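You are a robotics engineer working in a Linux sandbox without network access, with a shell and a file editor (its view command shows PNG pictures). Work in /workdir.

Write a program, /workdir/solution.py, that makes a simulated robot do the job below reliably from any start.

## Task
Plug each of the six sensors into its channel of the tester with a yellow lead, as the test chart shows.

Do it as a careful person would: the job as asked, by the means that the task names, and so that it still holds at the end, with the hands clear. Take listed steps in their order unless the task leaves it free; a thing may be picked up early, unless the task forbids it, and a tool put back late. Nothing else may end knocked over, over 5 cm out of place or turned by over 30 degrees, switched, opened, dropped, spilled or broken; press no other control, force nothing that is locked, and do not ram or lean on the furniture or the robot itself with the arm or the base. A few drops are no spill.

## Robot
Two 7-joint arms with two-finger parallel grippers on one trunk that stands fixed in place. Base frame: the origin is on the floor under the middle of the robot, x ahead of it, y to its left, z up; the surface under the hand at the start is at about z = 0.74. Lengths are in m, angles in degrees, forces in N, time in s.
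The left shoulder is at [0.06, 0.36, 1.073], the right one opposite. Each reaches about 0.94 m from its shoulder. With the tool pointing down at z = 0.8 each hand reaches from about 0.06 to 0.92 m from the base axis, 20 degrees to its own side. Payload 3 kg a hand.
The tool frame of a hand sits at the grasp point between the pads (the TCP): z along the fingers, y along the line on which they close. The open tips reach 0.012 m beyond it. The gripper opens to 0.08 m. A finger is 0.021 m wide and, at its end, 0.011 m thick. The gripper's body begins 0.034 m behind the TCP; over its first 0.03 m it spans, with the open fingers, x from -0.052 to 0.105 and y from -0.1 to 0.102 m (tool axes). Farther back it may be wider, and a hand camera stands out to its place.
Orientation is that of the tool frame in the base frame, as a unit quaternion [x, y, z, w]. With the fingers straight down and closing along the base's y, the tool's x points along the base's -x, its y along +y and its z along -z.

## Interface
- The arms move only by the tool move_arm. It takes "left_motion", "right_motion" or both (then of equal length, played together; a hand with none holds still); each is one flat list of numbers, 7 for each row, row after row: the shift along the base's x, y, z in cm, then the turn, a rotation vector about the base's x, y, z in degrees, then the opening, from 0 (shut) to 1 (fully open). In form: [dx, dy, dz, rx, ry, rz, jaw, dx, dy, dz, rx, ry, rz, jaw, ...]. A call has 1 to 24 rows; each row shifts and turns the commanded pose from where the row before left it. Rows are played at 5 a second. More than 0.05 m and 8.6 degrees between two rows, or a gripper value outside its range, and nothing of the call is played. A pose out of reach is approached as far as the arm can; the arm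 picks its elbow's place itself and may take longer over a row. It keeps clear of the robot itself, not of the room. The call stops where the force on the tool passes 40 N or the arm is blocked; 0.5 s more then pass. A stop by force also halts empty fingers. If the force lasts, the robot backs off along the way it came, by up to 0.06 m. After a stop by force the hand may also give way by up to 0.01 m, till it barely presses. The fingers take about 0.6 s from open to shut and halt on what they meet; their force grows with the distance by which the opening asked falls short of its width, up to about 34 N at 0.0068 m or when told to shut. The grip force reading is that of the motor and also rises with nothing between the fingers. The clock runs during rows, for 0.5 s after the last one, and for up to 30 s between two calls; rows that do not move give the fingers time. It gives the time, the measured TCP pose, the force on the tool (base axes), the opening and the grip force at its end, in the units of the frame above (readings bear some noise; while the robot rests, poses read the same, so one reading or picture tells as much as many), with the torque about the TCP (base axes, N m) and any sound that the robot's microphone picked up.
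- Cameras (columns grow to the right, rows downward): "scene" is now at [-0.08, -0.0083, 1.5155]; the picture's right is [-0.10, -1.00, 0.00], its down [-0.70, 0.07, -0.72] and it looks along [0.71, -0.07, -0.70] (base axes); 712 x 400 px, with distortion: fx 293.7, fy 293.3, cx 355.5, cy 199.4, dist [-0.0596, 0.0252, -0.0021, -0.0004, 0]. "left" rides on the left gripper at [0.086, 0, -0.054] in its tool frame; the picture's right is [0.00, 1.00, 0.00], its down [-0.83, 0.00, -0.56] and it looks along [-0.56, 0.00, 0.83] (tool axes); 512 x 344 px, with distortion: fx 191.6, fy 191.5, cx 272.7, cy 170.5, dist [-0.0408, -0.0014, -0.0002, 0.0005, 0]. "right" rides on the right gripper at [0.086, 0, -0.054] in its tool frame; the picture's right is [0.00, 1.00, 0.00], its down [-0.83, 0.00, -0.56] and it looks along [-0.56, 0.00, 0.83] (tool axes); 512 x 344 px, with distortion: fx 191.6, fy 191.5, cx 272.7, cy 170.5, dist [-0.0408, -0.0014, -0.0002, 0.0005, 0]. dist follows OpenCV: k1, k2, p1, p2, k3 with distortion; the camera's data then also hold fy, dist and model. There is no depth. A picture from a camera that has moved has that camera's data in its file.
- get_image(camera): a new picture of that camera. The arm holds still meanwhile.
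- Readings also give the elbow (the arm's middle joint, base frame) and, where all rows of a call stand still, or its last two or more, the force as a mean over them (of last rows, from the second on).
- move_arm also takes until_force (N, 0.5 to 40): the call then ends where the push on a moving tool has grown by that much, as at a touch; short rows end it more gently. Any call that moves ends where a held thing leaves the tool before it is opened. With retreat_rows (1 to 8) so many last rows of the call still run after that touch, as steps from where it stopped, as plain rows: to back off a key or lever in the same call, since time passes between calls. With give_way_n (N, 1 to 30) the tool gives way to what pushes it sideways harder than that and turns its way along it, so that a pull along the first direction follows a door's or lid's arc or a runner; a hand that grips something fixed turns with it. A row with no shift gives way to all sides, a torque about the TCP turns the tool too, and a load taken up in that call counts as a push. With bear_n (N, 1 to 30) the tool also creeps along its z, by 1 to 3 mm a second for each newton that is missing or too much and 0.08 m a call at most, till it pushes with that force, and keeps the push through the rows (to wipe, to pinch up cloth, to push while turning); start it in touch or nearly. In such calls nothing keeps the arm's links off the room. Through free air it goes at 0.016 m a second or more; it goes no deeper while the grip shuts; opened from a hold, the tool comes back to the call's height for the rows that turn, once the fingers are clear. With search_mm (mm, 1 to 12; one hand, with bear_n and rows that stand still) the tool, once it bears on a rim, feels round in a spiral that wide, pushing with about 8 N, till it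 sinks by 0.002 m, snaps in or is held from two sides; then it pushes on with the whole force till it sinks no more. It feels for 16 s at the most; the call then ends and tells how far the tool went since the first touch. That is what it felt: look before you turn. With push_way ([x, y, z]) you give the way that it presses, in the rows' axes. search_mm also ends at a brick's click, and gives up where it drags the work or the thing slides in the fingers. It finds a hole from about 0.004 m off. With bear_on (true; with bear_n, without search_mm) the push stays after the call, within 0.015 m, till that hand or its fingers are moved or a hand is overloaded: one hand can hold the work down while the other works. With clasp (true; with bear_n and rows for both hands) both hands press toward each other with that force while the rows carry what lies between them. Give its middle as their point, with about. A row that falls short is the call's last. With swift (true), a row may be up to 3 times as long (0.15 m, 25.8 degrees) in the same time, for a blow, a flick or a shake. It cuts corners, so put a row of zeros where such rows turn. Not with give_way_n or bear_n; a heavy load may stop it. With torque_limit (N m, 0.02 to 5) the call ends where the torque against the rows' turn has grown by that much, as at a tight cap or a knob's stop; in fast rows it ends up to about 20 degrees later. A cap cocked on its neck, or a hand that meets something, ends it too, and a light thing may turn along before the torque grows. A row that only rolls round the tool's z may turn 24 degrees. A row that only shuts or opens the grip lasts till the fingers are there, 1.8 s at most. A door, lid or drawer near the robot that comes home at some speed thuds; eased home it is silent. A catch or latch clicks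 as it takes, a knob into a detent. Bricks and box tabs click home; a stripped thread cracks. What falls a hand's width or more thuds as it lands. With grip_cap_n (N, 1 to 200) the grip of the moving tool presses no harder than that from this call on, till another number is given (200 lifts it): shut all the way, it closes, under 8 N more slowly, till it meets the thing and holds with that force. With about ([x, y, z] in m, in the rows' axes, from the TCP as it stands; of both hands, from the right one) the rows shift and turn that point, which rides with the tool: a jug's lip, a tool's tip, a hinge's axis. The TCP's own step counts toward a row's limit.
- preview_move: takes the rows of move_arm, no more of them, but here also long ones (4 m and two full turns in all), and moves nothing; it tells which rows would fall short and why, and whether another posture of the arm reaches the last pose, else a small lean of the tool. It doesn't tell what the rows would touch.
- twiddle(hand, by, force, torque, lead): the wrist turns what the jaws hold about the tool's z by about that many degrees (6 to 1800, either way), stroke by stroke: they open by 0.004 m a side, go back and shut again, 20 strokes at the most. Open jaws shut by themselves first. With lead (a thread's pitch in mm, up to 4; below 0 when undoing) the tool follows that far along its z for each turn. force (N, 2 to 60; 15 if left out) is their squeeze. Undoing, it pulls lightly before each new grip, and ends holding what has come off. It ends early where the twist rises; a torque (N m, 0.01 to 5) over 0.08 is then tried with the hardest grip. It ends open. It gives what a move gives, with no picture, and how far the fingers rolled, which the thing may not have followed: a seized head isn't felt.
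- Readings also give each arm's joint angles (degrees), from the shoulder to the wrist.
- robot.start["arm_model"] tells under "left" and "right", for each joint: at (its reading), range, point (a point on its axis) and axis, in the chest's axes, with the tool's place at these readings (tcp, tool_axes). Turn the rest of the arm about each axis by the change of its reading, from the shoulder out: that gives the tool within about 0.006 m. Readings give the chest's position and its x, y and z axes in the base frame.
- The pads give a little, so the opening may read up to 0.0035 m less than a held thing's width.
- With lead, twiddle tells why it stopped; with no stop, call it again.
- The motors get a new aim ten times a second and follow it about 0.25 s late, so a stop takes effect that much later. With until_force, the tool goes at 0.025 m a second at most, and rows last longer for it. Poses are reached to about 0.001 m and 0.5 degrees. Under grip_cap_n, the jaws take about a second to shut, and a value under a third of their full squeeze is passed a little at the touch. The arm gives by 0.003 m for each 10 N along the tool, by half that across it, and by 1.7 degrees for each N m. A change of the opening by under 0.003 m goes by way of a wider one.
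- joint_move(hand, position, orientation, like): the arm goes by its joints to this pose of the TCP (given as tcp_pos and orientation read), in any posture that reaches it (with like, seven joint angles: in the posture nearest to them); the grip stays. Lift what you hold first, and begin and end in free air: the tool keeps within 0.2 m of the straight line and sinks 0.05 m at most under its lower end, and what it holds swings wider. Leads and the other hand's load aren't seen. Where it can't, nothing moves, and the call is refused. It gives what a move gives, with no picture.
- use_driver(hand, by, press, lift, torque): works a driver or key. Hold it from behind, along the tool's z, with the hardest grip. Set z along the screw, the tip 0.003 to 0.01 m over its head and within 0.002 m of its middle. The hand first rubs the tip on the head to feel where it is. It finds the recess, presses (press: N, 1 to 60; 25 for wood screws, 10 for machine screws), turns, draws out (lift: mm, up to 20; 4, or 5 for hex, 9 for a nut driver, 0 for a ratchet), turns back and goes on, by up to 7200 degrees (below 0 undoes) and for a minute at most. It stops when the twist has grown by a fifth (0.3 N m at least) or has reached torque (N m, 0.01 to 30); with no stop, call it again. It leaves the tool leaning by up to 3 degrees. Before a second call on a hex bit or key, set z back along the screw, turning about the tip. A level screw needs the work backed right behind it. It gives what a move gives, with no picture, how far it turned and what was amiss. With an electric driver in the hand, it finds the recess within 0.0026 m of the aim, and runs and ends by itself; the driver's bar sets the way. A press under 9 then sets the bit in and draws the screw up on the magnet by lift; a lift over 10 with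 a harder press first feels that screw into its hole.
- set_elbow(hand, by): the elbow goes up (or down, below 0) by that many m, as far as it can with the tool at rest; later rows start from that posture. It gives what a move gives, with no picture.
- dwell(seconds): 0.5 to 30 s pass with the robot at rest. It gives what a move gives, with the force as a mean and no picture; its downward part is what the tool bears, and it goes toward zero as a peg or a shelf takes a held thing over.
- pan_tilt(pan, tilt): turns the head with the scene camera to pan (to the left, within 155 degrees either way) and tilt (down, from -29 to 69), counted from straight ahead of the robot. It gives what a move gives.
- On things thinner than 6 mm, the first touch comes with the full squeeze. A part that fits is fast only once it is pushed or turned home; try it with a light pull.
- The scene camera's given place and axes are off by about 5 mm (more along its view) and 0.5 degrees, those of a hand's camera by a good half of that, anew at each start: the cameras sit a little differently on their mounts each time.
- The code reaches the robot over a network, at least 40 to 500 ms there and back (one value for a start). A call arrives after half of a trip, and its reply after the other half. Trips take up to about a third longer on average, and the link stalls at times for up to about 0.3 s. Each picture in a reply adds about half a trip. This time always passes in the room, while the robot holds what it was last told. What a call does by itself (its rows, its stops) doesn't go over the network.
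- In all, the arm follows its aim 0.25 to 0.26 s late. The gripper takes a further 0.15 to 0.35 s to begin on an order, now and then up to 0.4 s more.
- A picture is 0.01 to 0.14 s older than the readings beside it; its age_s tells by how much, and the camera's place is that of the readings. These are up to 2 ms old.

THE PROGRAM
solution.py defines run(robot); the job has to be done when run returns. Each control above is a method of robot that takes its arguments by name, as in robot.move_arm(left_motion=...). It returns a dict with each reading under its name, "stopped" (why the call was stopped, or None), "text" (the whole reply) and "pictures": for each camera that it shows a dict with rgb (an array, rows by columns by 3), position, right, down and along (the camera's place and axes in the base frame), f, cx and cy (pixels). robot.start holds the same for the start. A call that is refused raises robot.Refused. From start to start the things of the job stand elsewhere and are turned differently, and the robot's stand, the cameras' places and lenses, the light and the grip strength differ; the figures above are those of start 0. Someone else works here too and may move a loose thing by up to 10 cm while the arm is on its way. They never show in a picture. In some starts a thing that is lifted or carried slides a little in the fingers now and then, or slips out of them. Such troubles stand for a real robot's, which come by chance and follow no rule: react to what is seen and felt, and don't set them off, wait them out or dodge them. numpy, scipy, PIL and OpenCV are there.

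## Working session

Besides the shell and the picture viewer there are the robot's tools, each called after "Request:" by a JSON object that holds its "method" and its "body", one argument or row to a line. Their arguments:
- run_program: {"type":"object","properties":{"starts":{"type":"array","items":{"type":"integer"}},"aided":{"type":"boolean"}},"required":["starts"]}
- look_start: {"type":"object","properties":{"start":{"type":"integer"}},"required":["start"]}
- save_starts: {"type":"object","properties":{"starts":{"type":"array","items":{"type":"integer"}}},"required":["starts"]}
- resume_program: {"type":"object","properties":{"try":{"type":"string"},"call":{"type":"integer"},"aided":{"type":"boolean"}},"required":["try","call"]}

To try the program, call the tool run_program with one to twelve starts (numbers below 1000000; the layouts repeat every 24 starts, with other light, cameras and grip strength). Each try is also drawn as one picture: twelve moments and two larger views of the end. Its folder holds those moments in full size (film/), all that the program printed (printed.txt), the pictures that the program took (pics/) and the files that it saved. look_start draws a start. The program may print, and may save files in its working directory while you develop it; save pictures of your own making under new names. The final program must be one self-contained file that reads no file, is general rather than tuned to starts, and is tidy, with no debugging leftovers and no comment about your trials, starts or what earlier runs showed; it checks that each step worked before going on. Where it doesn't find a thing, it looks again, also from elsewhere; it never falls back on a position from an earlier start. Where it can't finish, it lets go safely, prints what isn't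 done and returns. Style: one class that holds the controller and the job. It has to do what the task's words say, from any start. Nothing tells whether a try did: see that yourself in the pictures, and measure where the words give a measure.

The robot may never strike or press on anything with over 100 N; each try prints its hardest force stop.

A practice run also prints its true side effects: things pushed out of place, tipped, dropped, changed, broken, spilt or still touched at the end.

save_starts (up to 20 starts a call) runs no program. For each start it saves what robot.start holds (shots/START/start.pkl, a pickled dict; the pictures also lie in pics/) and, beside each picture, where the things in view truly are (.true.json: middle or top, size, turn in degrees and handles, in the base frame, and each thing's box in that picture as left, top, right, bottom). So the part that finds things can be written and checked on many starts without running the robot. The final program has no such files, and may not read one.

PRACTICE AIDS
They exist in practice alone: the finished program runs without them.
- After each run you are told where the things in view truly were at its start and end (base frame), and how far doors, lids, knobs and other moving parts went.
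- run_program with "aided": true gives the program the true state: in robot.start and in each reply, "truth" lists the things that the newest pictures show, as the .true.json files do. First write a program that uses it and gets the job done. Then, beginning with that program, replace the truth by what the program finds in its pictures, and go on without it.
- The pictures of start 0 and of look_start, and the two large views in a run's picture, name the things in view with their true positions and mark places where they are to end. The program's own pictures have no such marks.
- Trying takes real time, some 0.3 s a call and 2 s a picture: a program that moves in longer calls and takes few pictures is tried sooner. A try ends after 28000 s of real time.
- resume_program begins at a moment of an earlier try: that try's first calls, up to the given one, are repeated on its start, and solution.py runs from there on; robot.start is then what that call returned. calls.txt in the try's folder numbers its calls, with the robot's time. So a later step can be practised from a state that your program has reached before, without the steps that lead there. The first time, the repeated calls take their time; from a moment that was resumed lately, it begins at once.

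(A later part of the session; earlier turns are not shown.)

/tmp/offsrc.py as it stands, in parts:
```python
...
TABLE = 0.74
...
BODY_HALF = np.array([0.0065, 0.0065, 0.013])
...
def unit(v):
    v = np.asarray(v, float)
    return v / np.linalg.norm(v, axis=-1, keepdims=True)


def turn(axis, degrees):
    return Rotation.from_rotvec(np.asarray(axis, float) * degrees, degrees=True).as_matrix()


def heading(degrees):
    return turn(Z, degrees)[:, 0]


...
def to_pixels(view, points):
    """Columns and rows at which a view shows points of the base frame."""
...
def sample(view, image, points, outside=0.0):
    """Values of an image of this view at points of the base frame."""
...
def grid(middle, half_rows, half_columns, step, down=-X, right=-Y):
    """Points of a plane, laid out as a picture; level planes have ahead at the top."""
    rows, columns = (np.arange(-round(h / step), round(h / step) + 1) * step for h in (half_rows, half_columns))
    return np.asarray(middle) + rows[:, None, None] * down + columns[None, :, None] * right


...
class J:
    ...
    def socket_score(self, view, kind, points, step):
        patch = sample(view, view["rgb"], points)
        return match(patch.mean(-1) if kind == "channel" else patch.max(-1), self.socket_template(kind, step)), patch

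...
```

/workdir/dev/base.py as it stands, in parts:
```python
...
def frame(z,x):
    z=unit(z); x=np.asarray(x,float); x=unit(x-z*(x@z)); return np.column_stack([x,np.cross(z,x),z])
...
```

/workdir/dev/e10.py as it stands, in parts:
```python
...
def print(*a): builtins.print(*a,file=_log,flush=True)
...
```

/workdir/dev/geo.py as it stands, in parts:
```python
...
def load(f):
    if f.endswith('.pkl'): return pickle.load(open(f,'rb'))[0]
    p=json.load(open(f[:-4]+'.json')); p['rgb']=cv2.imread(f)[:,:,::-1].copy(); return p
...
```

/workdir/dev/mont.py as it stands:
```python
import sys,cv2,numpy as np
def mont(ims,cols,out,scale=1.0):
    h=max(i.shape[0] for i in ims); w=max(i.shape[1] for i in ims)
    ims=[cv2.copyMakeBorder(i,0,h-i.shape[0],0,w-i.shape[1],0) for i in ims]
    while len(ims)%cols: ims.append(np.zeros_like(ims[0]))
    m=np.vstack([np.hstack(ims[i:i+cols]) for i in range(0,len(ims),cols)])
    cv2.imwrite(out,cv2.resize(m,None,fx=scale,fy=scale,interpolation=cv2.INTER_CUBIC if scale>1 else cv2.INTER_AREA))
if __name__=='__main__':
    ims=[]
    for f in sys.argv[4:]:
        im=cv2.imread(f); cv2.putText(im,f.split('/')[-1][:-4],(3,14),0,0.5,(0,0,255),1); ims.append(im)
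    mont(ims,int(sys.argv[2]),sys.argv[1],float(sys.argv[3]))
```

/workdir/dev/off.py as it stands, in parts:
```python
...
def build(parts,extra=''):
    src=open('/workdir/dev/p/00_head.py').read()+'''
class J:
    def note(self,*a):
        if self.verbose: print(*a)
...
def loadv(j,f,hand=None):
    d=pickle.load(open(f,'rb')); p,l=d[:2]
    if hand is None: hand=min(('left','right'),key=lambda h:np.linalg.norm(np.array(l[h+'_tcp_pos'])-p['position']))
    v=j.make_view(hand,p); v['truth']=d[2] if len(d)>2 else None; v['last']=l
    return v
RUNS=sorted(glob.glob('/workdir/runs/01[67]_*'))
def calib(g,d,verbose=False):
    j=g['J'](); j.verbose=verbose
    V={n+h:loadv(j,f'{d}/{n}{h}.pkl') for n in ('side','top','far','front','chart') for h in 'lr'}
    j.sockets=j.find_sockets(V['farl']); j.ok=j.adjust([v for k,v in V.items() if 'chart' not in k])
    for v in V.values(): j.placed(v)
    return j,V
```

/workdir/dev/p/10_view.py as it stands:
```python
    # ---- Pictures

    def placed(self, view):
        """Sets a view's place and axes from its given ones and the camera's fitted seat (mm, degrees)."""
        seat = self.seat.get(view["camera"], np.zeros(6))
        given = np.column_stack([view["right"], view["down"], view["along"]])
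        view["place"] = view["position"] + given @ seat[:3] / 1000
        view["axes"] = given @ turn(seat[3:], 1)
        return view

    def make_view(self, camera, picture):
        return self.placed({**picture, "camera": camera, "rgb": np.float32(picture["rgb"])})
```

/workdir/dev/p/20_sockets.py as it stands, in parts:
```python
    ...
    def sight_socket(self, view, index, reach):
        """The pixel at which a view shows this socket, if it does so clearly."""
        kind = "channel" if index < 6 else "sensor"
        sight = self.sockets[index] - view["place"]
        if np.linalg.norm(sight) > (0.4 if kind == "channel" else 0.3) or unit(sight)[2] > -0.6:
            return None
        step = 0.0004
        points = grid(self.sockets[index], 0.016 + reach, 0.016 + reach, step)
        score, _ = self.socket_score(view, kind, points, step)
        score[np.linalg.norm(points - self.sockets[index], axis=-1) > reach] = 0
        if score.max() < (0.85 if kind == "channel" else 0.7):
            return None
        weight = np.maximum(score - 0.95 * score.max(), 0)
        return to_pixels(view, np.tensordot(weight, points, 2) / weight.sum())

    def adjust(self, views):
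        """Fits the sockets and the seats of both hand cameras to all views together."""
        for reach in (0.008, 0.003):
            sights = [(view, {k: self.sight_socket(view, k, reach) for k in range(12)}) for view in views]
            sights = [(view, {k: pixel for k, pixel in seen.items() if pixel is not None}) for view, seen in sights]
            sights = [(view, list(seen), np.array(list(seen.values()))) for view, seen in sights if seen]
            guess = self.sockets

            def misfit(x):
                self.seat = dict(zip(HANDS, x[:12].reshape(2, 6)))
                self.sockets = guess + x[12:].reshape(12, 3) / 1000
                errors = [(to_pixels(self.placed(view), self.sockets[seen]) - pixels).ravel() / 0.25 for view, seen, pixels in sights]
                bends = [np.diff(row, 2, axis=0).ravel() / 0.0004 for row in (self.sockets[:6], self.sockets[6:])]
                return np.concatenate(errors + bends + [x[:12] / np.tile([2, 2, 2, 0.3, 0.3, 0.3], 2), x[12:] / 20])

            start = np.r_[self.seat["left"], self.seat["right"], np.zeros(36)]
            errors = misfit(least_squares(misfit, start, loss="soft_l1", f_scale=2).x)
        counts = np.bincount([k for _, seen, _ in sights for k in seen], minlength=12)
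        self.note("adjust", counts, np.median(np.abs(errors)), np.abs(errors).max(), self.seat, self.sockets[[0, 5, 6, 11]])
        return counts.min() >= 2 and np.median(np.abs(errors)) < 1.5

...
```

View /workdir/v/a.png

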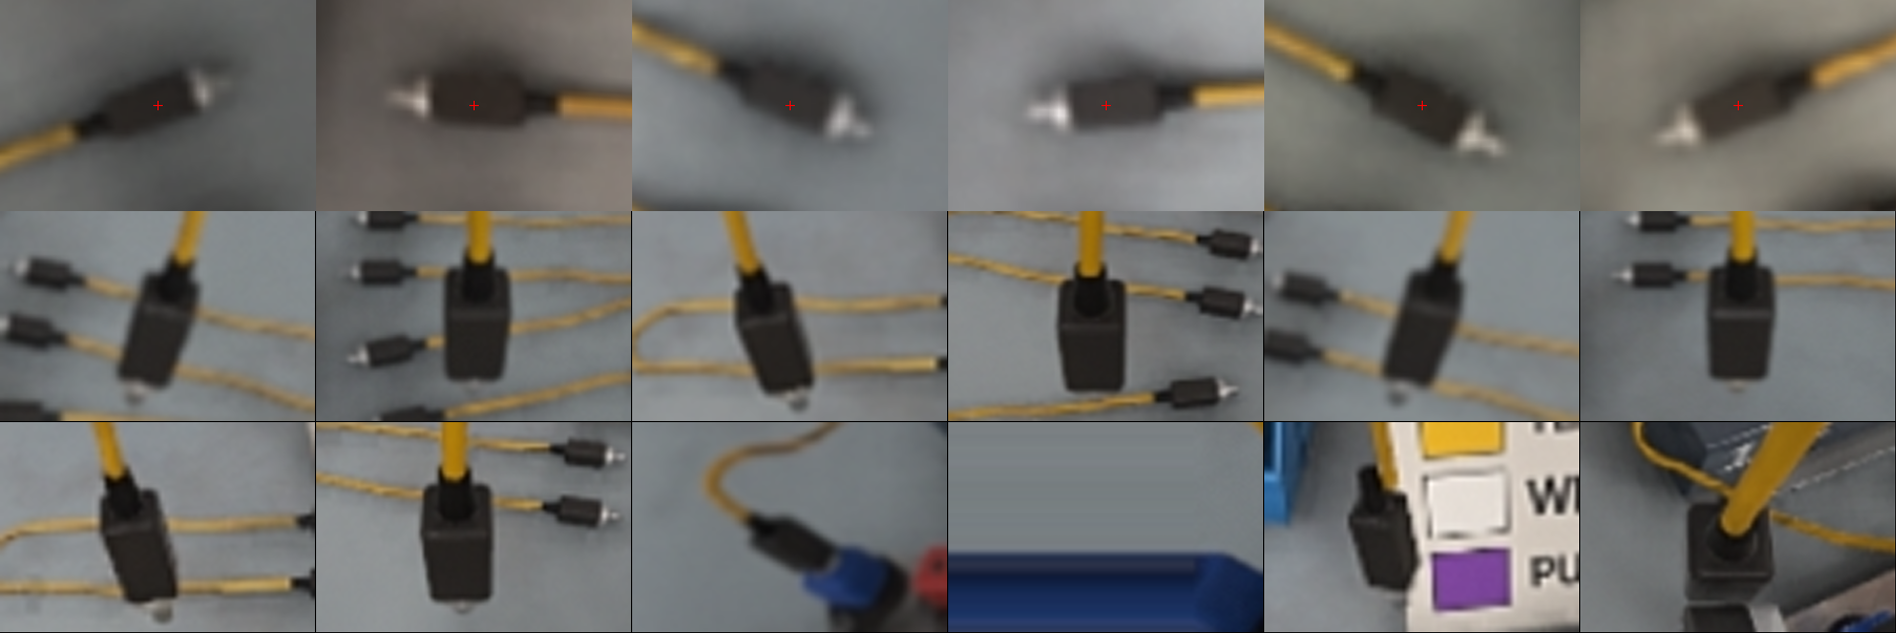

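```bash
cd /workdir; cat > dev/p/40_plugs.py <<'E'
    # ---- Plugs

    def learn_table(self, view):
        points = grid([self.sockets[:, 0].mean(), view["place"][1], TABLE], 0.12, 0.25, 0.005)
        self.table_colour[view["camera"]] = np.median(sample(view, view["rgb"], points), (0, 1))

    def tones(self, view):
        """Two images from 0 to 1: how black and how yellow a view is, next to the table."""
        if "black" not in view:
            rgb = cv2.GaussianBlur(view["rgb"], None, 0.5) / np.float32(self.table_colour[view["camera"]])
            red, green, blue = rgb.transpose(2, 0, 1)
            level = rgb.max(-1)
            around = np.clip(cv2.medianBlur(np.uint8(np.clip(level * 100, 0, 255)), 71) / np.float32(100), 0.7, 1.15)
            view["black"] = np.clip((0.85 - level / around) / 0.4, 0, 1)
            yellow = (np.minimum(red, 1.3 * green) - blue) / (red + 0.15)
            view["yellow"] = np.clip((yellow - 0.5 * cv2.morphologyEx(yellow, cv2.MORPH_OPEN, np.ones((21, 21))) - 0.1) / 0.45, 0, 1)
        return view["black"], view["yellow"]

    def plug_score(self, view, centres, pins, cable):
        """How well plugs with these centres and pin directions explain a view; cable lists where the lead must show."""
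        black, yellow = self.tones(view)
        centres, pins = np.broadcast_arrays(centres, pins)
        sides = unit(np.cross(pins, centres - view["place"]))

        def mean(image, alongs, asides):
            return np.mean([sample(view, image, centres + a * pins + b * sides) for a in alongs for b in asides], 0)

        body = mean(black, (-0.011, -0.001, 0.008), (-0.004, 0.004)) * 0.75 + mean(black, (-0.019,), (0,)) * 0.25
        flanks = mean(black, (-0.008, 0.006), (-0.014, 0.014))
        return np.minimum(body - 0.7 * flanks, 1.2 * mean(yellow, -np.array(cable), (0,)))

    def plug_misfit(self, view, pixels, centre, axes):
        """What is left of the black and the yellow at these pixels once the plug is drawn over them."""
        def outline(start, end, half):
            corners = [(a * half, b * half, c) for a in (-1, 1) for b in (-1, 1) for c in (start, end)]
            hull = cv2.convexHull(np.float32(to_pixels(view, centre + np.array(corners) @ axes.T)))[:, 0]
            edges = np.roll(hull, -1, 0) - hull
            normals = edges[:, ::-1] * [1, -1] / (np.linalg.norm(edges, axis=1)[:, None] + 1e-9)
            return 0.5 - 0.5 * np.tanh((pixels @ normals.T - (hull * normals).sum(1)).max(1) / 1.1)

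        body, boot, cable = outline(-0.014, 0.012, 0.0065), outline(-0.024, -0.014, 0.0033), outline(-0.046, -0.025, 0.0021)
        black, yellow = (image[pixels[:, 1], pixels[:, 0]] for image in self.tones(view))
        dark = np.maximum(body, boot) * (1 - cable)
        return np.r_[black - dark, yellow - cable], np.r_[dark, cable]

    def fit_plug(self, views, centre, axes, freedom):
        """Refines a plug's centre and axes (z along the pin); freedom gives the leeway in mm and degrees of the base frame."""
        def pose(x):
            return centre + x[:3] / 1000, turn(x[3:], 1) @ axes

        freedom = np.asarray(freedom, float)
        patches = []
        for view in views:
            mask = np.zeros(view["rgb"].shape[:2], np.uint8)
            ends = to_pixels(view, centre + np.outer([-0.032, 0.008], axes[:, 2])).round().astype(int)
            width = 0.03 * view["f"] / ((centre - view["place"]) @ view["axes"][:, 2])
            cv2.line(mask, *map(tuple, ends.tolist()), 1, int(np.clip(width, 5, 80)))
            patches.append(np.argwhere(mask)[:, ::-1])
        x = np.zeros(6)

        def misfit(x):
            return np.concatenate([self.plug_misfit(v, p, *pose(x))[0] for v, p in zip(views, patches)] + [x / freedom])

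        def slopes(x):
            return np.column_stack([(misfit(x + step) - misfit(x - step)) / (2 * step.sum()) for step in np.diag([0.2] * 3 + [1.0] * 3)])

        x = least_squares(misfit, x, slopes, max_nfev=15, xtol=1e-3, ftol=1e-4).x
        fits = []
        for view, pixels in zip(views, patches):
            left, drawn = self.plug_misfit(view, pixels, *pose(x))
            fits.append(1 - (np.abs(left) * drawn).sum() / drawn.sum() if drawn.sum() > 20 else 0.0)
        return (*pose(x), min(fits))

    def find_lying(self, view, middle, half_x, half_y):
        """The plugs that lie on the table in this area: centre, pin direction and fit."""
        points = grid([middle[0], middle[1], TABLE + BODY_HALF[0]], half_x, half_y, 0.0015)
        black = cv2.blur(sample(view, self.tones(view)[0], points), (5, 5))
        near_cable = ndimage.maximum_filter(sample(view, view["yellow"], points), 45) > 0.5
        centres = points[(black > 0.55) & near_cable & self.on_open_table(points)]
        if not len(centres):
            return []
        pins = np.array([heading(a) for a in range(0, 360, 5)])
        score = self.plug_score(view, centres[:, None], pins, (0.029, 0.034, 0.039, 0.044))
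        best, plugs = score.max(1), []
        while best.max() > 0.4:
            k = best.argmax()
            pin = pins[score[k].argmax()]
            centre, axes, fit = self.fit_plug([view], centres[k], np.column_stack([Z, np.cross(pin, Z), pin]), (9, 9, 0.01, 0.01, 0.01, 20))
            if fit > 0.6:
                plugs.append({"centre": centre, "pin": axes[:, 2], "fit": fit, "score": best[k]})
            offsets = centres - centres[k]
            best[(np.abs(offsets @ pin) < 0.026) & (np.abs(np.cross(offsets, pin)[:, 2]) < 0.01)] = 0
        return plugs

    def on_open_table(self, points):
        return np.ones(points.shape[:-1], bool)

E
cat > dev/t3.py <<'E'
from off import *
g=build(['20_sockets','30_chart','40_plugs']); g['DBG']=0
C=pickle.load(open('/tmp/cal.pkl','rb'))
E=[];ims=[]
for d in RUNS:
    j=g['J'](); j.seat,j.sockets=C[d]; j.table_colour={}
    V={n+h:loadv(j,f'{d}/{n}{h}.pkl') for n in ('side','top','far','front','chart') for h in 'lr'}
    for h in 'lr': j.learn_table(V['far'+h])
    for n in sys.argv[1].split(','):
        v=V[n]; s=1 if n[-1]=='l' else -1; t0=time.time()
        P=j.find_lying(v,[0.74,-0.03+s*0.33],0.25,0.2)
        T=[x for x in v['truth'] if x['name']=='test plug' and x['centre'][1]*s>0]
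        miss=[]
        for x in T:
            e=min([p['centre']-x['centre'] for p in P],key=np.linalg.norm,default=np.ones(3))
            if np.linalg.norm(e)>0.006: miss.append(x['centre'])
            else: E.append(e*[1,s,1])
        print(d[-4:],n,len(P),'miss',miss,np.round([p['score'] for p in P],2),np.round([p['fit'] for p in P],2),round(time.time()-t0,1))
        if len(P)!=6 or miss:
            im=np.uint8(v['rgb'][:,:,::-1]).copy()
            for p in P: cv2.line(im,*[tuple(g['to_pixels'](v,p['centre']+a*p['pin']).round().astype(int).tolist()) for a in (0,0.04)],(0,0,255),1)
            ims.append(im); ims.append(np.uint8(np.dstack([v['black']*255,v['yellow']*255,v['yellow']*255])))
E=np.array(E)*1000; print(E.mean(0),E.std(0),np.abs(E).max(0))
if ims: mont(ims[:12],4,'/workdir/v/a.png',0.95)
E
cd dev; python3 t3.py topl,topr
```

```text
1008 topl 6 miss [] [1.   1.   0.98 0.98 0.97 0.97] [0.93 0.92 0.9  0.9  0.9  0.91] 0.9
1008 topr 13 miss [] [0.99 0.98 0.95 0.93 0.93 0.89 0.7  0.48 0.47 0.46 0.43 0.42 0.4 ] [0.92 0.87 0.92 0.9  0.89 0.84 0.83 0.77 0.93 0.74 0.77 0.88 0.82] 2.3
1009 topl 6 miss [] [1.   0.99 0.99 0.98 0.97 0.91] [0.92 0.91 0.87 0.88 0.85 0.86] 1.1
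1009 topr 8 miss [] [0.98 0.98 0.98 0.96 0.91 0.86 0.48 0.41] [0.88 0.92 0.92 0.89 0.89 0.83 0.92 0.74] 1.9
1010 topl 8 miss [] [1.   0.97 0.96 0.96 0.93 0.91 0.49 0.41] [0.94 0.93 0.86 0.87 0.89 0.9  0.88 0.91] 1.8
1010 topr 7 miss [] [0.99 0.99 0.99 0.99 0.95 0.94 0.45] [0.92 0.88 0.87 0.93 0.91 0.88 0.94] 1.4
1011 topl 10 miss [] [0.95 0.94 0.93 0.87 0.82 0.81 0.52 0.5  0.5  0.42] [0.91 0.92 0.93 0.89 0.88 0.88 0.88 0.93 0.9  0.93] 2.1
1011 topr 9 miss [] [0.99 0.98 0.95 0.91 0.87 0.87 0.63 0.47 0.42] [0.93 0.87 0.92 0.85 0.88 0.85 0.85 0.88 0.92] 1.9
1012 topl 9 miss [] [1.   1.   0.97 0.92 0.91 0.91 0.49 0.45 0.42] [0.93 0.91 0.89 0.9  0.89 0.9  0.91 0.89 0.93] 2.0
1012 topr 8 miss [] [0.98 0.98 0.97 0.95 0.94 0.82 0.45 0.41] [0.93 0.92 0.92 0.89 0.91 0.88 0.92 0.88] 1.6
1013 topl 7 miss [] [0.97 0.95 0.94 0.93 0.88 0.87 0.52] [0.93 0.89 0.9  0.92 0.91 0.89 0.9 ] 1.1
1013 topr 7 miss [] [0.99 0.98 0.98 0.98 0.94 0.9  0.42] [0.93 0.92 0.93 0.9  0.88 0.89 0.93] 1.4
1014 topl 6 miss [] [0.98 0.97 0.96 0.95 0.94 0.93] [0.91 0.89 0.86 0.88 0.88 0.87] 1.3
1014 topr 8 miss [] [1.   0.99 0.99 0.98 0.95 0.94 0.47 0.45] [0.87 0.93 0.88 0.92 0.89 0.91 0.93 0.89] 1.7
1015 topl 7 miss [] [1.   0.99 0.99 0.97 0.96 0.92 0.43] [0.93 0.89 0.86 0.92 0.92 0.86 0.81] 1.5
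1015 topr 6 miss [] [0.98 0.98 0.97 0.95 0.93 0.92] [0.91 0.91 0.87 0.87 0.87 0.86] 1.2
1016 topl 9 miss [] [0.99 0.99 0.99 0.98 0.91 0.91 0.48 0.47 0.42] [0.92 0.9  0.93 0.91 0.85 0.91 0.86 0.93 0.92] 1.8
1016 topr 8 miss [] [0.97 0.96 0.95 0.93 0.93 0.9  0.48 0.44] [0.92 0.91 0.91 0.87 0.88 0.85 0.92 0.91] 1.6
1017 topl 7 miss [] [1.   1.   1.   0.99 0.96 0.88 0.43] [0.93 0.93 0.91 0.88 0.89 0.87 0.89] 0.9
1017 topr 8 miss [] [1.   0.99 0.97 0.96 0.93 0.93 0.45 0.42] [0.88 0.92 0.89 0.92 0.86 0.87 0.93 0.86] 1.0
1018 topl 6 miss [] [1.   0.99 0.94 0.91 0.91 0.9 ] [0.93 0.93 0.91 0.9  0.9  0.89] 1.2
1018 topr 7 miss [] [1.   0.99 0.98 0.93 0.93 0.92 0.42] [0.9  0.92 0.87 0.89 0.87 0.89 0.87] 1.3
1019 topl 6 miss [] [1.   1.   0.98 0.94 0.92 0.92] [0.93 0.92 0.91 0.9  0.89 0.9 ] 1.0
1019 topr 8 miss [] [1.   1.   0.96 0.95 0.9  0.85 0.5  0.42] [0.93 0.91 0.91 0.89 0.9  0.88 0.81 0.89] 1.6
1020 topl 9 miss [] [1.   0.99 0.97 0.97 0.9  0.89 0.45 0.44 0.4 ] [0.93 0.92 0.87 0.88 0.89 0.87 0.9  0.89 0.87] 2.0
1020 topr 6 miss [] [1.   1.   0.98 0.97 0.95 0.94] [0.92 0.91 0.87 0.89 0.88 0.88] 1.1
1021 topl 6 miss [] [1.   1.   1.   1.   0.99 0.98] [0.93 0.94 0.93 0.91 0.92 0.92] 0.9
1021 topr 10 miss [] [0.97 0.93 0.93 0.92 0.91 0.84 0.48 0.48 0.47 0.45] [0.91 0.85 0.87 0.9  0.89 0.84 0.83 0.9  0.85 0.9 ] 2.0
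1022 topl 6 miss [] [1.   1.   0.98 0.98 0.97 0.96] [0.93 0.93 0.9  0.92 0.86 0.91] 1.1
1022 topr 7 miss [] [1.   0.99 0.95 0.95 0.9  0.8  0.41] [0.91 0.89 0.88 0.87 0.86 0.81 0.88] 1.4
1023 topl 8 miss [] [1.   0.99 0.99 0.98 0.96 0.95 0.45 0.4 ] [0.92 0.86 0.91 0.86 0.9  0.9  0.9  0.93] 1.6
1023 topr 10 miss [] [1.   0.98 0.97 0.97 0.96 0.93 0.46 0.45 0.44 0.44] [0.88 0.86 0.93 0.89 0.88 0.92 0.89 0.92 0.93 0.93] 2.0
1024 topl 7 miss [] [1.   1.   0.99 0.99 0.99 0.96 0.43] [0.89 0.9  0.9  0.91 0.85 0.9  0.91] 1.3
1024 topr 8 miss [] [1.   0.98 0.98 0.97 0.94 0.92 0.44 0.44] [0.94 0.91 0.94 0.88 0.9  0.88 0.94 0.94] 1.5
1025 topl 9 miss [] [0.98 0.98 0.97 0.97 0.96 0.96 0.43 0.43 0.41] [0.85 0.92 0.91 0.88 0.87 0.87 0.93 0.88 0.92] 1.8
1025 topr 8 miss [] [0.99 0.97 0.96 0.95 0.95 0.94 0.46 0.4 ] [0.92 0.91 0.88 0.9  0.9  0.88 0.91 0.91] 1.5
1026 topl 6 miss [] [1.   0.99 0.98 0.97 0.97 0.94] [0.94 0.9  0.9  0.91 0.91 0.9 ] 1.3
1026 topr 8 miss [] [0.99 0.97 0.97 0.96 0.95 0.95 0.44 0.42] [0.91 0.88 0.88 0.87 0.87 0.92 0.75 0.92] 1.7
1027 topl 8 miss [] [1.   1.   0.99 0.95 0.94 0.9  0.46 0.44] [0.92 0.92 0.89 0.9  0.89 0.89 0.91 0.93] 1.6
1027 topr 8 miss [] [1.   0.99 0.98 0.97 0.94 0.89 0.43 0.41] [0.88 0.92 0.92 0.88 0.88 0.84 0.93 0.92] 1.5
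1028 topl 6 miss [] [1.   1.   1.   0.99 0.98 0.96] [0.89 0.9  0.88 0.88 0.89 0.89] 1.1
1028 topr 8 miss [] [0.99 0.98 0.98 0.94 0.83 0.83 0.57 0.53] [0.9  0.91 0.88 0.92 0.87 0.84 0.85 0.87] 1.8
1029 topl 7 miss [] [1.   1.   0.99 0.95 0.94 0.93 0.42] [0.93 0.93 0.9  0.85 0.89 0.87 0.91] 1.1
1029 topr 12 miss [] [1.   0.99 0.98 0.92 0.86 0.79 0.65 0.61 0.53 0.49 0.49 0.43] [0.93 0.87 0.9  0.87 0.9  0.86 0.81 0.75 0.81 0.9  0.86 0.79] 2.0
1030 topl 7 miss [] [1.   0.99 0.98 0.93 0.93 0.92 0.49] [0.9  0.92 0.91 0.91 0.91 0.9  0.91] 0.8
1030 topr 7 miss [] [1.   0.99 0.98 0.96 0.91 0.87 0.47] [0.92 0.91 0.9  0.9  0.87 0.84 0.87] 0.8
1031 topl 8 miss [] [1.   1.   1.   0.99 0.98 0.97 0.46 0.41] [0.92 0.89 0.93 0.89 0.92 0.88 0.93 0.9 ] 1.0
1031 topr 6 miss [] [1.   0.98 0.96 0.95 0.94 0.91] [0.93 0.91 0.91 0.87 0.91 0.91] 0.7
[ 1.6812  1.1544 -0.5   ] [1.5048 1.2737 0.    ] [4.9869 4.344  0.5   ]
```

```bash
cd /workdir; python3 - <<'E'
s=open('dev/p/40_plugs.py').read()
s=s.replace("np.clip((0.85 - level / around) / 0.4, 0, 1)","np.clip((0.75 - level / around) / 0.3, 0, 1)")
s=s.replace("while best.max() > 0.4:","while best.max() > 0.55:")
s=s.replace("if fit > 0.6:",'if fit > 0.6 and all(np.linalg.norm(centre - plug["centre"]) > 0.011 for plug in plugs):')
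open('dev/p/40_plugs.py','w').write(s)
s=open('dev/t3.py').read()
s=s.replace("        print(d[-4:],n","        if len(P)!=6 or miss or P[-1]['score']<0.8: print(d[-4:],n")
open('dev/t3.py','w').write(s)
E
cd dev; python3 t3.py topl,topr
```

```text
1008 topr 7 miss [] [1.   1.   0.99 0.93 0.91 0.86 0.71] [0.92 0.91 0.88 0.9  0.86 0.8  0.84] 1.9
1022 topr 6 miss [] [1.   1.   0.94 0.93 0.87 0.79] [0.89 0.89 0.87 0.85 0.83 0.76] 1.5
1029 topr 8 miss [] [1.   0.99 0.99 0.98 0.86 0.79 0.65 0.6 ] [0.92 0.87 0.87 0.9  0.88 0.82 0.81 0.69] 2.9
[ 1.6175  1.1012 -0.5   ] [1.4801 1.2802 0.    ] [4.953  4.2721 0.5   ]
```

View /workdir/v/a.png

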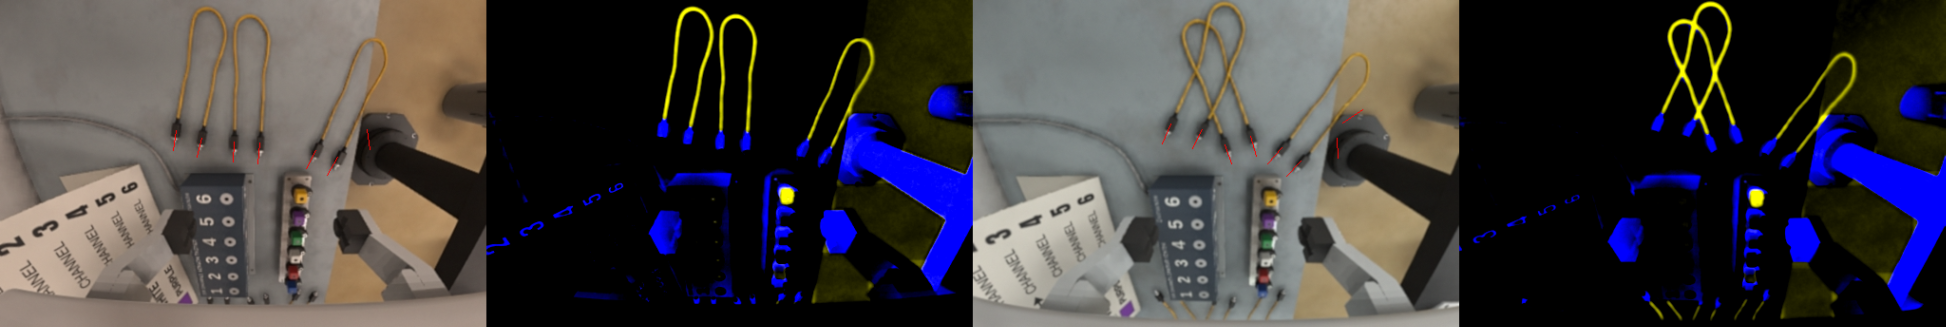

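```bash
cd /workdir; python3 - <<'E'
s=open('dev/p/40_plugs.py').read()
s=s.replace("""        flanks = mean(black, (-0.008, 0.006), (-0.014, 0.014))
        return np.minimum(body - 0.7 * flanks,""","""        around = mean(black, (-0.008, 0.006), (-0.014, 0.014)) + mean(black, (0.024, 0.03), (-0.005, 0.005))
        return np.minimum(body - 0.6 * around,""")
open('dev/p/40_plugs.py','w').write(s)
E
cd dev; python3 - <<'E'
from off import *
g=build(['20_sockets','30_chart','40_plugs']); g['DBG']=0
C=pickle.load(open('/tmp/cal.pkl','rb'))
for d in RUNS[:5]+RUNS[21:22]:
    j=g['J'](); j.seat,j.sockets=C[d]; j.table_colour={}
    V={n+h:loadv(j,f'{d}/{n}{h}.pkl') for n in ('side','top','far','front','chart') for h in 'lr'}
    for h in 'lr': j.learn_table(V['far'+h])
    for n in ('topr','farr','sider'):
        v=V[n]; s=1 if n[-1]=='l' else -1; t0=time.time()
        P=j.find_lying(v,[0.74,-0.03+s*0.33],0.25,0.2)
        T=[x for x in v['truth'] if x['name']=='test plug' and x['centre'][1]*s>0]
        print(d[-4:],n,len(P),[np.round(1000*min([p['centre']-x['centre'] for p in P],key=np.linalg.norm,default=np.ones(3))[:2],1).tolist() for x in T])
E
```

```text
1008 topr 6 [[4.1, -1.4], [2.6, -1.1], [2.8, -1.2], [2.6, -1.3]]
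1008 farr 8 [[1.9, -1.0], [1.6, -0.5], [1.0, -0.4], [0.8, -1.3]]
1008 sider 6 [[7.7, -0.4], [-38.3, 14.6], [3.3, -1.2], [2.7, -1.3]]
1009 topr 6 [[1.0, -3.1], [0.8, -3.5], [1.1, -3.4], [1.4, -3.1]]
1009 farr 7 [[-0.5, -2.8], [-0.2, -3.1], [0.4, -2.4], [-0.5, -2.4]]
1009 sider 6 [[24.7, -35.7], [-18.3, -15.7], [2.4, -3.2], [1.7, -3.2]]
1010 topr 6 [[3.2, -1.2], [2.9, -2.0], [3.0, -3.1], [2.0, -2.6]]
1010 farr 6 [[2.4, -3.3], [2.0, -3.8], [1.0, -3.4], [0.4, -3.5]]
1010 sider 7 [[-13.0, -9.0], [3.3, -1.9], [3.1, -1.8], [2.1, -2.4]]
1011 topr 6 [[1.2, -1.4], [2.6, -0.5], [1.6, -2.6], [2.0, -1.9]]
1011 farr 6 [[-0.8, -4.2], [0.4, -3.7], [-0.8, -1.9], [-1.2, -2.2]]
1011 sider 6 [[0.8, -2.1], [1.6, -1.6], [2.1, -1.5], [1.2, -2.3]]
1012 topr 6 [[1.6, -1.8], [-0.0, -1.2], [0.2, -1.1], [-0.1, -1.4]]
1012 farr 6 [[0.3, -2.5], [-0.3, -2.3], [-0.2, -2.3], [-0.8, -2.5]]
1012 sider 7 [[50.5, 3.1], [2.5, -1.9], [1.5, -1.7], [0.5, -1.4]]
1029 topr 7 [[2.1, -3.4], [1.8, -2.8], [3.8, -2.3], [2.9, -1.9]]
1029 farr 7 [[0.6, -3.2], [0.4, -1.9], [3.2, -3.2], [2.4, -3.5]]
1029 sider 7 [[3.9, -3.6], [3.4, -2.6], [4.2, -2.0], [3.9, -2.3]]
```

```bash
cd /workdir/dev; python3 - <<'E'
from off import *
g=build(['20_sockets','30_chart','40_plugs']); g['DBG']=0
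C=pickle.load(open('/tmp/cal.pkl','rb'))
S=np.array([np.r_[C[d][0]['left'],C[d][0]['right']] for d in RUNS]); print(S.mean(0)); print(S.std(0))
d=RUNS[0]
j=g['J'](); j.seat,j.sockets=C[d]; j.table_colour={}
V={n+h:loadv(j,f'{d}/{n}{h}.pkl') for n in ('side','top','far','front') for h in 'lr'}
for n,v in V.items():
    out=[]
    for k in range(12):
        kind='channel' if k<6 else 'sensor'
        P=g['grid'](j.sockets[k],0.02,0.02,0.0004); sc,_=j.socket_score(v,kind,P,0.0004); sc[np.linalg.norm(P-j.sockets[k],axis=-1)>0.004]=0
        w=np.maximum(sc-0.95*sc.max(),0); e=(np.tensordot(w,P,2)/w.sum()-j.sockets[k])*1000
        out.append('%.2f(%.1f,%.1f)'%(sc.max(),e[0],e[1]))
    print(n,' '.join(out))
    R=g['Rotation'].from_quat(v['last'][v['camera']+'_orientation']).as_matrix(); print('    ',R.T@(v['position']-v['last'][v['camera']+'_tcp_pos']),R.T@v['along'])
E
```

```text
[ 0.5315  0.8093  0.3679 -0.0143  0.0882  0.1287  0.3063  0.4755  0.571  -0.1362  0.1045  0.0698]
[1.6575 1.3215 4.3713 0.1963 0.1365 0.2429 1.5737 1.3541 2.5897 0.1682 0.1539 0.1717]
sidel 0.98(-0.0,-0.3) 0.98(-0.1,-0.2) 0.98(-0.1,0.1) 0.98(-0.1,-0.0) 0.98(-0.4,0.1) 0.98(-0.3,0.0) 0.95(0.1,-0.1) 0.93(0.4,-0.2) 0.97(0.3,-0.1) 0.84(0.3,0.4) 0.64(0.2,1.0) 0.95(0.3,-0.4)
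     [ 0.0857  0.0001 -0.0546] [-0.5632 -0.0003  0.8263]
sider 0.97(-0.3,-1.1) 0.98(-0.1,-0.5) 0.98(-0.0,-0.2) 0.98(-0.0,-0.0) 0.98(0.0,0.0) 0.98(0.1,-0.0) 0.00(nan,nan) 0.51(0.0,-1.8) 0.93(0.2,-0.6) 0.82(0.6,-0.7) 0.89(0.1,-0.1) 0.98(0.2,-0.0)
     [ 0.0865  0.001  -0.0539] [-0.5622 -0.0005  0.8271]
topl 0.98(0.2,-0.0) 0.98(0.1,-0.1) 0.98(-0.0,0.0) 0.98(-0.1,0.1) 0.98(-0.2,-0.1) 0.97(-0.3,-0.2) 0.94(0.4,-0.2) 0.93(0.6,-0.2) 0.98(0.4,0.3) 0.95(0.2,0.5) 0.85(0.3,0.8) 0.92(0.0,-0.0)
     [ 0.0869 -0.0006 -0.0539] [-0.5617  0.0012  0.8273]
topr 0.97(0.6,-0.0) 0.98(0.4,0.0) 0.98(0.3,-0.0) 0.98(0.1,0.0) 0.98(-0.0,-0.1) 0.98(-0.1,-0.2) 0.00(nan,nan) 0.57(0.3,-1.1) 0.92(0.2,-0.2) 0.30(-3.6,-1.4) 0.78(0.1,-0.7) 0.98(-0.2,0.0)
     [ 0.0859 -0.0004 -0.0542] [-0.5626 -0.0012  0.8268]
farl 0.98(-0.1,0.3) 0.98(0.0,0.4) 0.98(0.1,0.4) 0.98(0.1,0.4) 0.98(0.0,0.4) 0.99(0.1,0.3) 0.97(0.1,0.2) 0.97(0.4,0.3) 0.98(0.2,0.3) 0.96(0.2,0.3) 0.94(0.1,0.2) 0.97(0.1,0.2)
     [ 0.0861 -0.0013 -0.0541] [-0.5625 -0.0004  0.8268]
farr 0.98(-0.3,-0.8) 0.98(-0.2,-0.5) 0.98(-0.2,-0.3) 0.98(-0.2,-0.1) 0.98(-0.3,0.0) 0.98(-0.3,0.1) 0.95(0.2,0.0) 0.94(0.1,-0.1) 0.98(0.1,-0.2) 0.96(0.2,0.1) 0.95(0.3,0.0) 0.98(0.0,0.2)
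     [ 0.0867 -0.0005 -0.0537] [-0.562   0.0007  0.8271]
frontl 0.98(-0.1,0.0) 0.98(-0.1,0.1) 0.97(-0.0,-0.1) 0.98(0.1,0.0) 0.98(0.1,-0.0) 0.98(0.1,-0.3) 0.95(-0.0,0.0) 0.96(0.0,0.0) 0.98(-0.0,0.0) 0.96(0.0,0.1) 0.94(-0.1,-0.1) 0.97(-0.3,-0.2)
     [ 0.0863 -0.001  -0.0548] [-0.5617 -0.0007  0.8274]
frontr 0.98(-0.2,-0.5) 0.98(-0.0,-0.2) 0.98(0.1,-0.1) 0.98(0.1,0.1) 0.98(0.2,0.1) 0.98(0.2,0.0) 0.96(-0.1,0.1) 0.97(-0.1,0.0) 0.99(0.1,-0.0) 0.93(0.0,0.0) 0.94(-0.0,-0.0) 0.98(-0.0,0.0)
     [ 0.0867 -0.0006 -0.0538] [-0.5615 -0.002   0.8274]<stdin>:13: RuntimeWarning: invalid value encountered in divide
```

```bash
cd /workdir; python3 - <<'E'
s=open('dev/p/20_sockets.py').read()
s=s.replace('(0.4 if kind == "channel" else 0.3) or unit(sight)[2] > -0.6','0.48 or unit(sight)[2] > -0.55')
s=s.replace('if score.max() < (0.85 if kind == "channel" else 0.7):','if score.max() < 0.88:')
s=s.replace("np.tile([2, 2, 2, 0.3, 0.3, 0.3], 2)","np.tile([1.7, 1.7, 5, 0.2, 0.2, 0.25], 2)")
s=s.replace("return counts.min() >= 2 and","return min(counts[:6].sum(), counts[6:].sum()) >= 14 and")
open('dev/p/20_sockets.py','w').write(s)
s=open('dev/p/40_plugs.py').read()
s+='''    def spot_hanging(self, view, expected):
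        """Where a view shows a plug that hangs near this place, taken to be at that height."""
        points = grid(expected, 0.13, 0.13, 0.002).reshape(-1, 3)
        points = points[sample(view, self.tones(view)[0], points) > 0.6]
        if not len(points):
            return None
        pins = unit([(a, b, -1) for a in (-0.25, 0, 0.25) for b in np.linspace(-0.3, 0.3, 9)])
        score = self.plug_score(view, points[:, None], pins, (0.03, 0.037, 0.044, 0.052, 0.06)).max(1)
        score -= 1.5 * np.linalg.norm(points - expected, axis=1)
        self.note("spot", score.max())
        return points[score.argmax()] if score.max() > 0.45 else None

    def locate_hanging(self, views, spot):
        """Centre, axes and fit of a hanging plug that the first of these views shows at spot."""
        line = spot + np.arange(-0.06, 0.06, 0.001)[:, None] * unit(spot - views[0]["place"])
        score = sum(self.plug_score(view, line, -Z, (0.029, 0.034, 0.039)) for view in views[1:])
        centre = line[ndimage.uniform_filter1d(score, 5).argmax()]
        fits = [self.fit_plug(views, centre, turn(Z, roll) @ np.diag([1.0, -1, -1]), (9, 9, 9, 6, 6, 40)) for roll in (-30, 0, 30)]
        return max(fits, key=lambda fit: fit[2])

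'''
open('dev/p/40_plugs.py','w').write(s)
E
cd dev; cat > t4.py <<'E'
from off import *
g=build(['20_sockets','30_chart','40_plugs']); g['DBG']=0
C={}
for d in RUNS:
    j,V=calib(g,d); C[d]=(j.seat,j.sockets); assert j.ok
pickle.dump(C,open('/tmp/cal.pkl','wb'))
S=np.array([C[d][1][[0,5,6,11]].ravel() for d in RUNS]); print(S.mean(0),S.std(0)*1000)
E
python3 t4.py; cat > t5.py <<'E'
from off import *
g=build(['20_sockets','30_chart','40_plugs']); g['DBG']=0
for r in sorted(glob.glob('/workdir/runs/014_*')):
  j=g['J'](); j.verbose=False; j.table_colour={}
  j.sockets=np.array([[x,0.09-0.048*k,0.802] for x in (0.78,0.65) for k in range(6)])
  for k in range(6):
    h=['left','right'][k%2]
    vs=[loadv(j,f'{r}/{k}{n}.pkl',h) for n in 'bc']
    if k<2: j.learn_table(loadv(j,f'{r}/{k}a.pkl',g['OTHER'][h]))
    if k==0: j.learn_table(loadv(j,f'{r}/1a.pkl',h))
    T=[min([x for x in v['truth'] if x['name']=='test plug'],key=lambda x:abs(x['centre'][2]-0.94)) for v in vs]
    t0=time.time()
    sp=j.spot_hanging(vs[0],np.array([0.66,0.245*(-1 if h=='left' else 1),0.94]))
    if sp is None: print(r[-8:],k,'none',T[0]['centre']); continue
    c,A,f=j.locate_hanging(vs,sp)
    print(r[-8:],k,'moved',round(1000*np.linalg.norm(np.subtract(T[0]['centre'],T[1]['centre']))),'err',np.round(1000*(c-T[1]['centre']),1),'roll',round(g['wrap'](g['bearing'](A[:,0])-T[1]['yaw'],90)),'tilt',round(np.degrees(np.arccos(-A[2,2]))),T[1]['tilt'],'fit',round(f,2),round(time.time()-t0,1))
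E
python3 t5.py
```

```text
[ 0.7802  0.0899  0.8021  0.7801 -0.1502  0.8022  0.6501  0.0899  0.8022  0.6499 -0.1502  0.8024] [0.846  0.996  0.2918 0.8772 0.898  0.2852 0.5454 0.7415 0.3117 0.541  0.6149 0.3191]
start120 0 none [0.598, -0.249, 0.944]
start120 1 none [0.598, 0.265, 0.94]
start120 2 none [0.596, -0.267, 0.944]
start120 3 none [0.597, 0.249, 0.943]
start120 4 none [0.65, 0.09, 0.817]
start120 5 none [0.589, 0.279, 0.942]
start144 0 none [0.599, -0.252, 0.944]
start144 1 none [0.601, 0.267, 0.941]
start144 2 none [0.597, -0.263, 0.945]
start144 3 none [0.596, 0.26, 0.942]
start144 4 none [0.649, 0.09, 0.818]
start144 5 none [0.587, 0.272, 0.943]
_start24 0 none [0.668, -0.251, 0.942]
_start24 1 moved 3 err [-8.9  2.7  3.6] roll 7 tilt 1 2 fit 0.82 4.8
_start24 2 none [0.7, -0.301, 0.95]
_start24 3 moved 44 err [-55.9   6.2  40.3] roll -21 tilt 10 8 fit 0.11 9.3
_start24 4 none [0.662, -0.16, 0.88]
_start24 5 moved 0 err [-0.3  3.5 -6.2] roll 6 tilt 5 2 fit 0.88 2.6
_start48 0 none [0.646, -0.248, 0.942]
_start48 1 moved 0 err [-2.3  2.7 -0.4] roll 6 tilt 2 1 fit 0.88 4.0
_start48 2 none [0.651, -0.25, 0.942]
_start48 3 moved 0 err [-1.8  3.3  0.5] roll 6 tilt 3 1 fit 0.88 4.0
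_start48 4 none [0.65, 0.091, 0.818]
_start48 5 moved 43 err [-10.8  21.5  32.4] roll 28 tilt 6 12 fit 0.49 6.9
_start72 0 none [0.61, -0.246, 0.941]
_start72 1 moved 7 err [-1.5  0.3  2.5] roll 12 tilt 4 1 fit 0.83 5.1
_start72 2 none [0.616, -0.246, 0.943]
_start72 3 moved 63 err [ 56.4 -17.7  11.8] roll 13 tilt 13 6 fit 0.31 5.7
_start72 4 none [0.649, 0.09, 0.818]
_start72 5 moved 5 err [1.5 0.6 8. ] roll -3 tilt 4 4 fit 0.76 5.2
_start96 0 none [0.607, -0.23, 0.942]
_start96 1 moved 0 err [ 3.7  3.9 -4.8] roll 7 tilt 2 2 fit 0.88 5.0
_start96 2 none [0.61, -0.231, 0.941]
_start96 3 moved 0 err [ 4.4  3.7 -6.4] roll 6 tilt 3 2 fit 0.87 4.1
_start96 4 none [0.65, 0.09, 0.817]
_start96 5 moved 0 err [ 2.7  2.  -2.9] roll 3 tilt 5 2 fit 0.8 3.7
```

```bash
cd /workdir/dev; python3 - <<'E'
from off import *
g=build(['20_sockets','30_chart','40_plugs']); g['DBG']=0
r='/workdir/runs/014_start48'
j=g['J'](); j.table_colour={}
j.sockets=np.array([[x,0.09-0.048*k,0.802] for x in (0.78,0.65) for k in range(6)])
j.learn_table(loadv(j,f'{r}/0a.pkl','right')); j.learn_table(loadv(j,f'{r}/1a.pkl','left')); print(j.table_colour)
ims=[]
for k in (0,1):
  for n in 'bc':
    v=loadv(j,f'{r}/{k}{n}.pkl',['left','right'][k%2]); j.tones(v); print(j.spot_hanging(v,np.array([0.66,0.245*(-1,1)[k],0.94])))
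    ims.append(np.uint8(v['rgb'][:,:,::-1])); ims.append(np.uint8(np.dstack([v['black']*255,v['yellow']*255,v['yellow']*255])))
mont(ims,4,'/workdir/v/a.png',0.95)
E
```

```text
{'right': array([99.8242, 97.8125, 83.7891], dtype=float32), 'left': array([45.043 , 50.043 , 50.8457], dtype=float32)}
spot 0.19644237
None
spot 0.33027828
None
spot 0.97656924
[0.648 0.255 0.94 ]
spot 0.9783667
[0.648 0.253 0.94 ]
```

View /workdir/v/a.png

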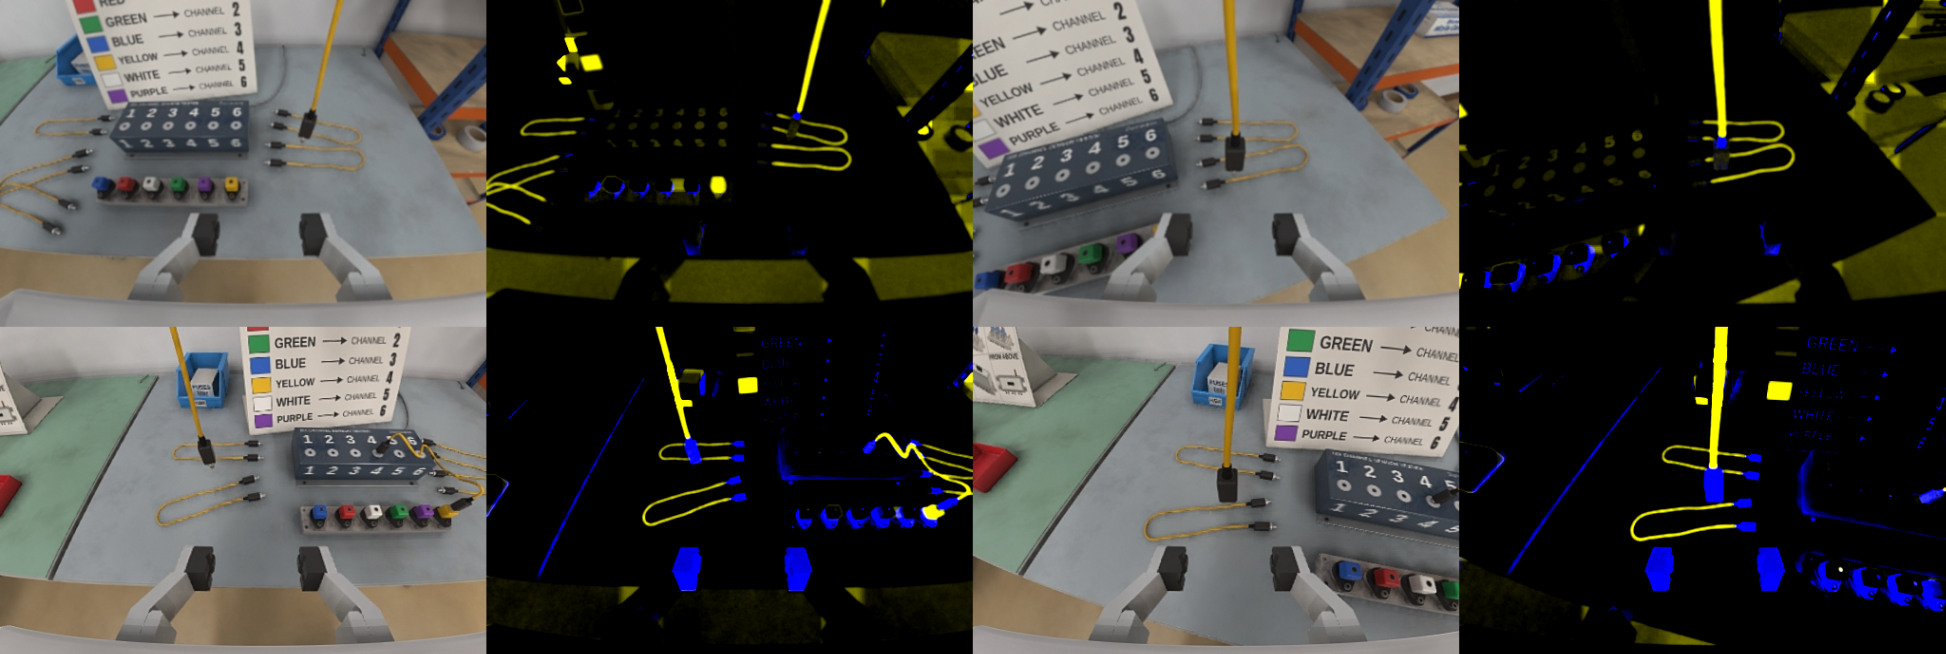

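```bash
cd /workdir/dev; cat kin.py; python3 - <<'E'
import pickle,numpy as np
np.set_printoptions(precision=4,suppress=True)
s=pickle.load(open('/workdir/shots/0/start.pkl','rb'))
m=s['arm_model']['right']
print(m if not isinstance(m,dict) else {k:(v if k!='joints' else None) for k,v in m.items()})
for j in m['joints']: print(j)
print([k for k in s])
E
sed -n 1,12p /workdir/runs/014_start48/calls.txt | cut -c1-200
```

```text
class Arm:
    def __init__(s,model,chest):
        s.at=np.array(model['at'],float); s.lo,s.hi=np.array(model['range'],float).T
        s.pt=np.array(model['point'],float)+chest; s.ax=np.array([unit(a) for a in model['axis']])
        s.tcp=np.array(model['tcp'],float)+chest; s.R0=np.array(model['tool_axes'],float).T
        s.K=np.array([[[0,-a[2],a[1]],[a[2],0,-a[0]],[-a[1],a[0],0]] for a in s.ax]); s.K2=s.K@s.K
    def fk(s,q):
        d=np.radians(q-s.at); E=np.eye(3)+np.sin(d)[:,None,None]*s.K+(1-np.cos(d))[:,None,None]*s.K2
        R=np.eye(3); t=np.zeros(3); P=np.empty((7,3)); A=np.empty((7,3))
        for i in range(7):
            P[i]=R@s.pt[i]+t; A[i]=R@s.ax[i]; R=R@E[i]; t=P[i]-R@s.pt[i]
        return R@s.tcp+t,R@s.R0,P,A
    def ik(s,p,R,q,iters=60,centre=0.0):
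        q=np.array(q,float)
        for k in range(iters):
            T,Q,P,A=s.fk(q)
            e=np.r_[p-T,0.3*cv2.Rodrigues(R@Q.T)[0].ravel()]
            if np.linalg.norm(e)<3e-4 and (not centre or k>iters*0.7): return q,True
            J=np.vstack([np.cross(A,T-P).T,0.3*A.T])
            Ji=J.T@np.linalg.inv(J@J.T+1e-4*np.eye(6)); dq=np.degrees(Ji@e)
            if centre and k<iters*0.7:
                g=np.exp(-(q-s.lo)/15)-np.exp(-(s.hi-q)/15)
                n=np.linalg.svd(J)[2][-1]; dq+=n*np.clip(centre*n@g,-4,4)
            dq*=min(1,20/np.abs(dq).max())
            q=np.clip(q+dq,s.lo+2,s.hi-2)
        return q,False
    def margin(s,q): return min((q-s.lo).min(),(s.hi-q).min())
{'at': [12.77, -3.1, 4.72, 120.11, 0.29, 62.98, 17.35], 'range': [[-164.0, 164.0], [-99.0, 99.0], [-164.0, 164.0], [6.0, 174.0], [-164.0, 164.0], [-33.0, 179.0], [-209.0, 119.0]], 'point': [[0.06, -0.36, 0.0], [0.06, -0.36, 0.0], [0.0433, -0.3638, 0.3155], [0.1219, -0.339, 0.32], [0.484, -0.2254, 0.219], [0.484, -0.2254, 0.219], [0.568, -0.1991, 0.112]], 'axis': [[0.0, 0.0, 1.0], [-0.2211, 0.9753, 0.0], [-0.0528, -0.012, 0.9985], [-0.3005, 0.9538, -0.0045], [0.8503, 0.2658, -0.4543], [-0.2984, 0.9545, 0.0], [0.0, 0.0, -1.0]], 'slides': [False, False, False, False, False, False, False], 'tcp': [0.568, -0.1991, 0.012], 'tool_axes': [[-1.0, -0.0001, 0.0], [-0.0001, 1.0, 0.0], [0.0, 0.0, -1.0]]}
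1 3.3 s move_arm
2 3.5 s get_image
3 5.3 s move_arm
4 6.8 s move_arm
5 8.3 s move_arm
6 10.2 s move_arm
7 12.8 s move_arm
8 17.3 s move_arm
9 21.9 s dwell
10 22.1 s get_image
11 23.6 s move_arm
12 23.7 s get_imageTraceback (most recent call last):
  File "<stdin>", line 6, in <module>
KeyError: 'joints'
```

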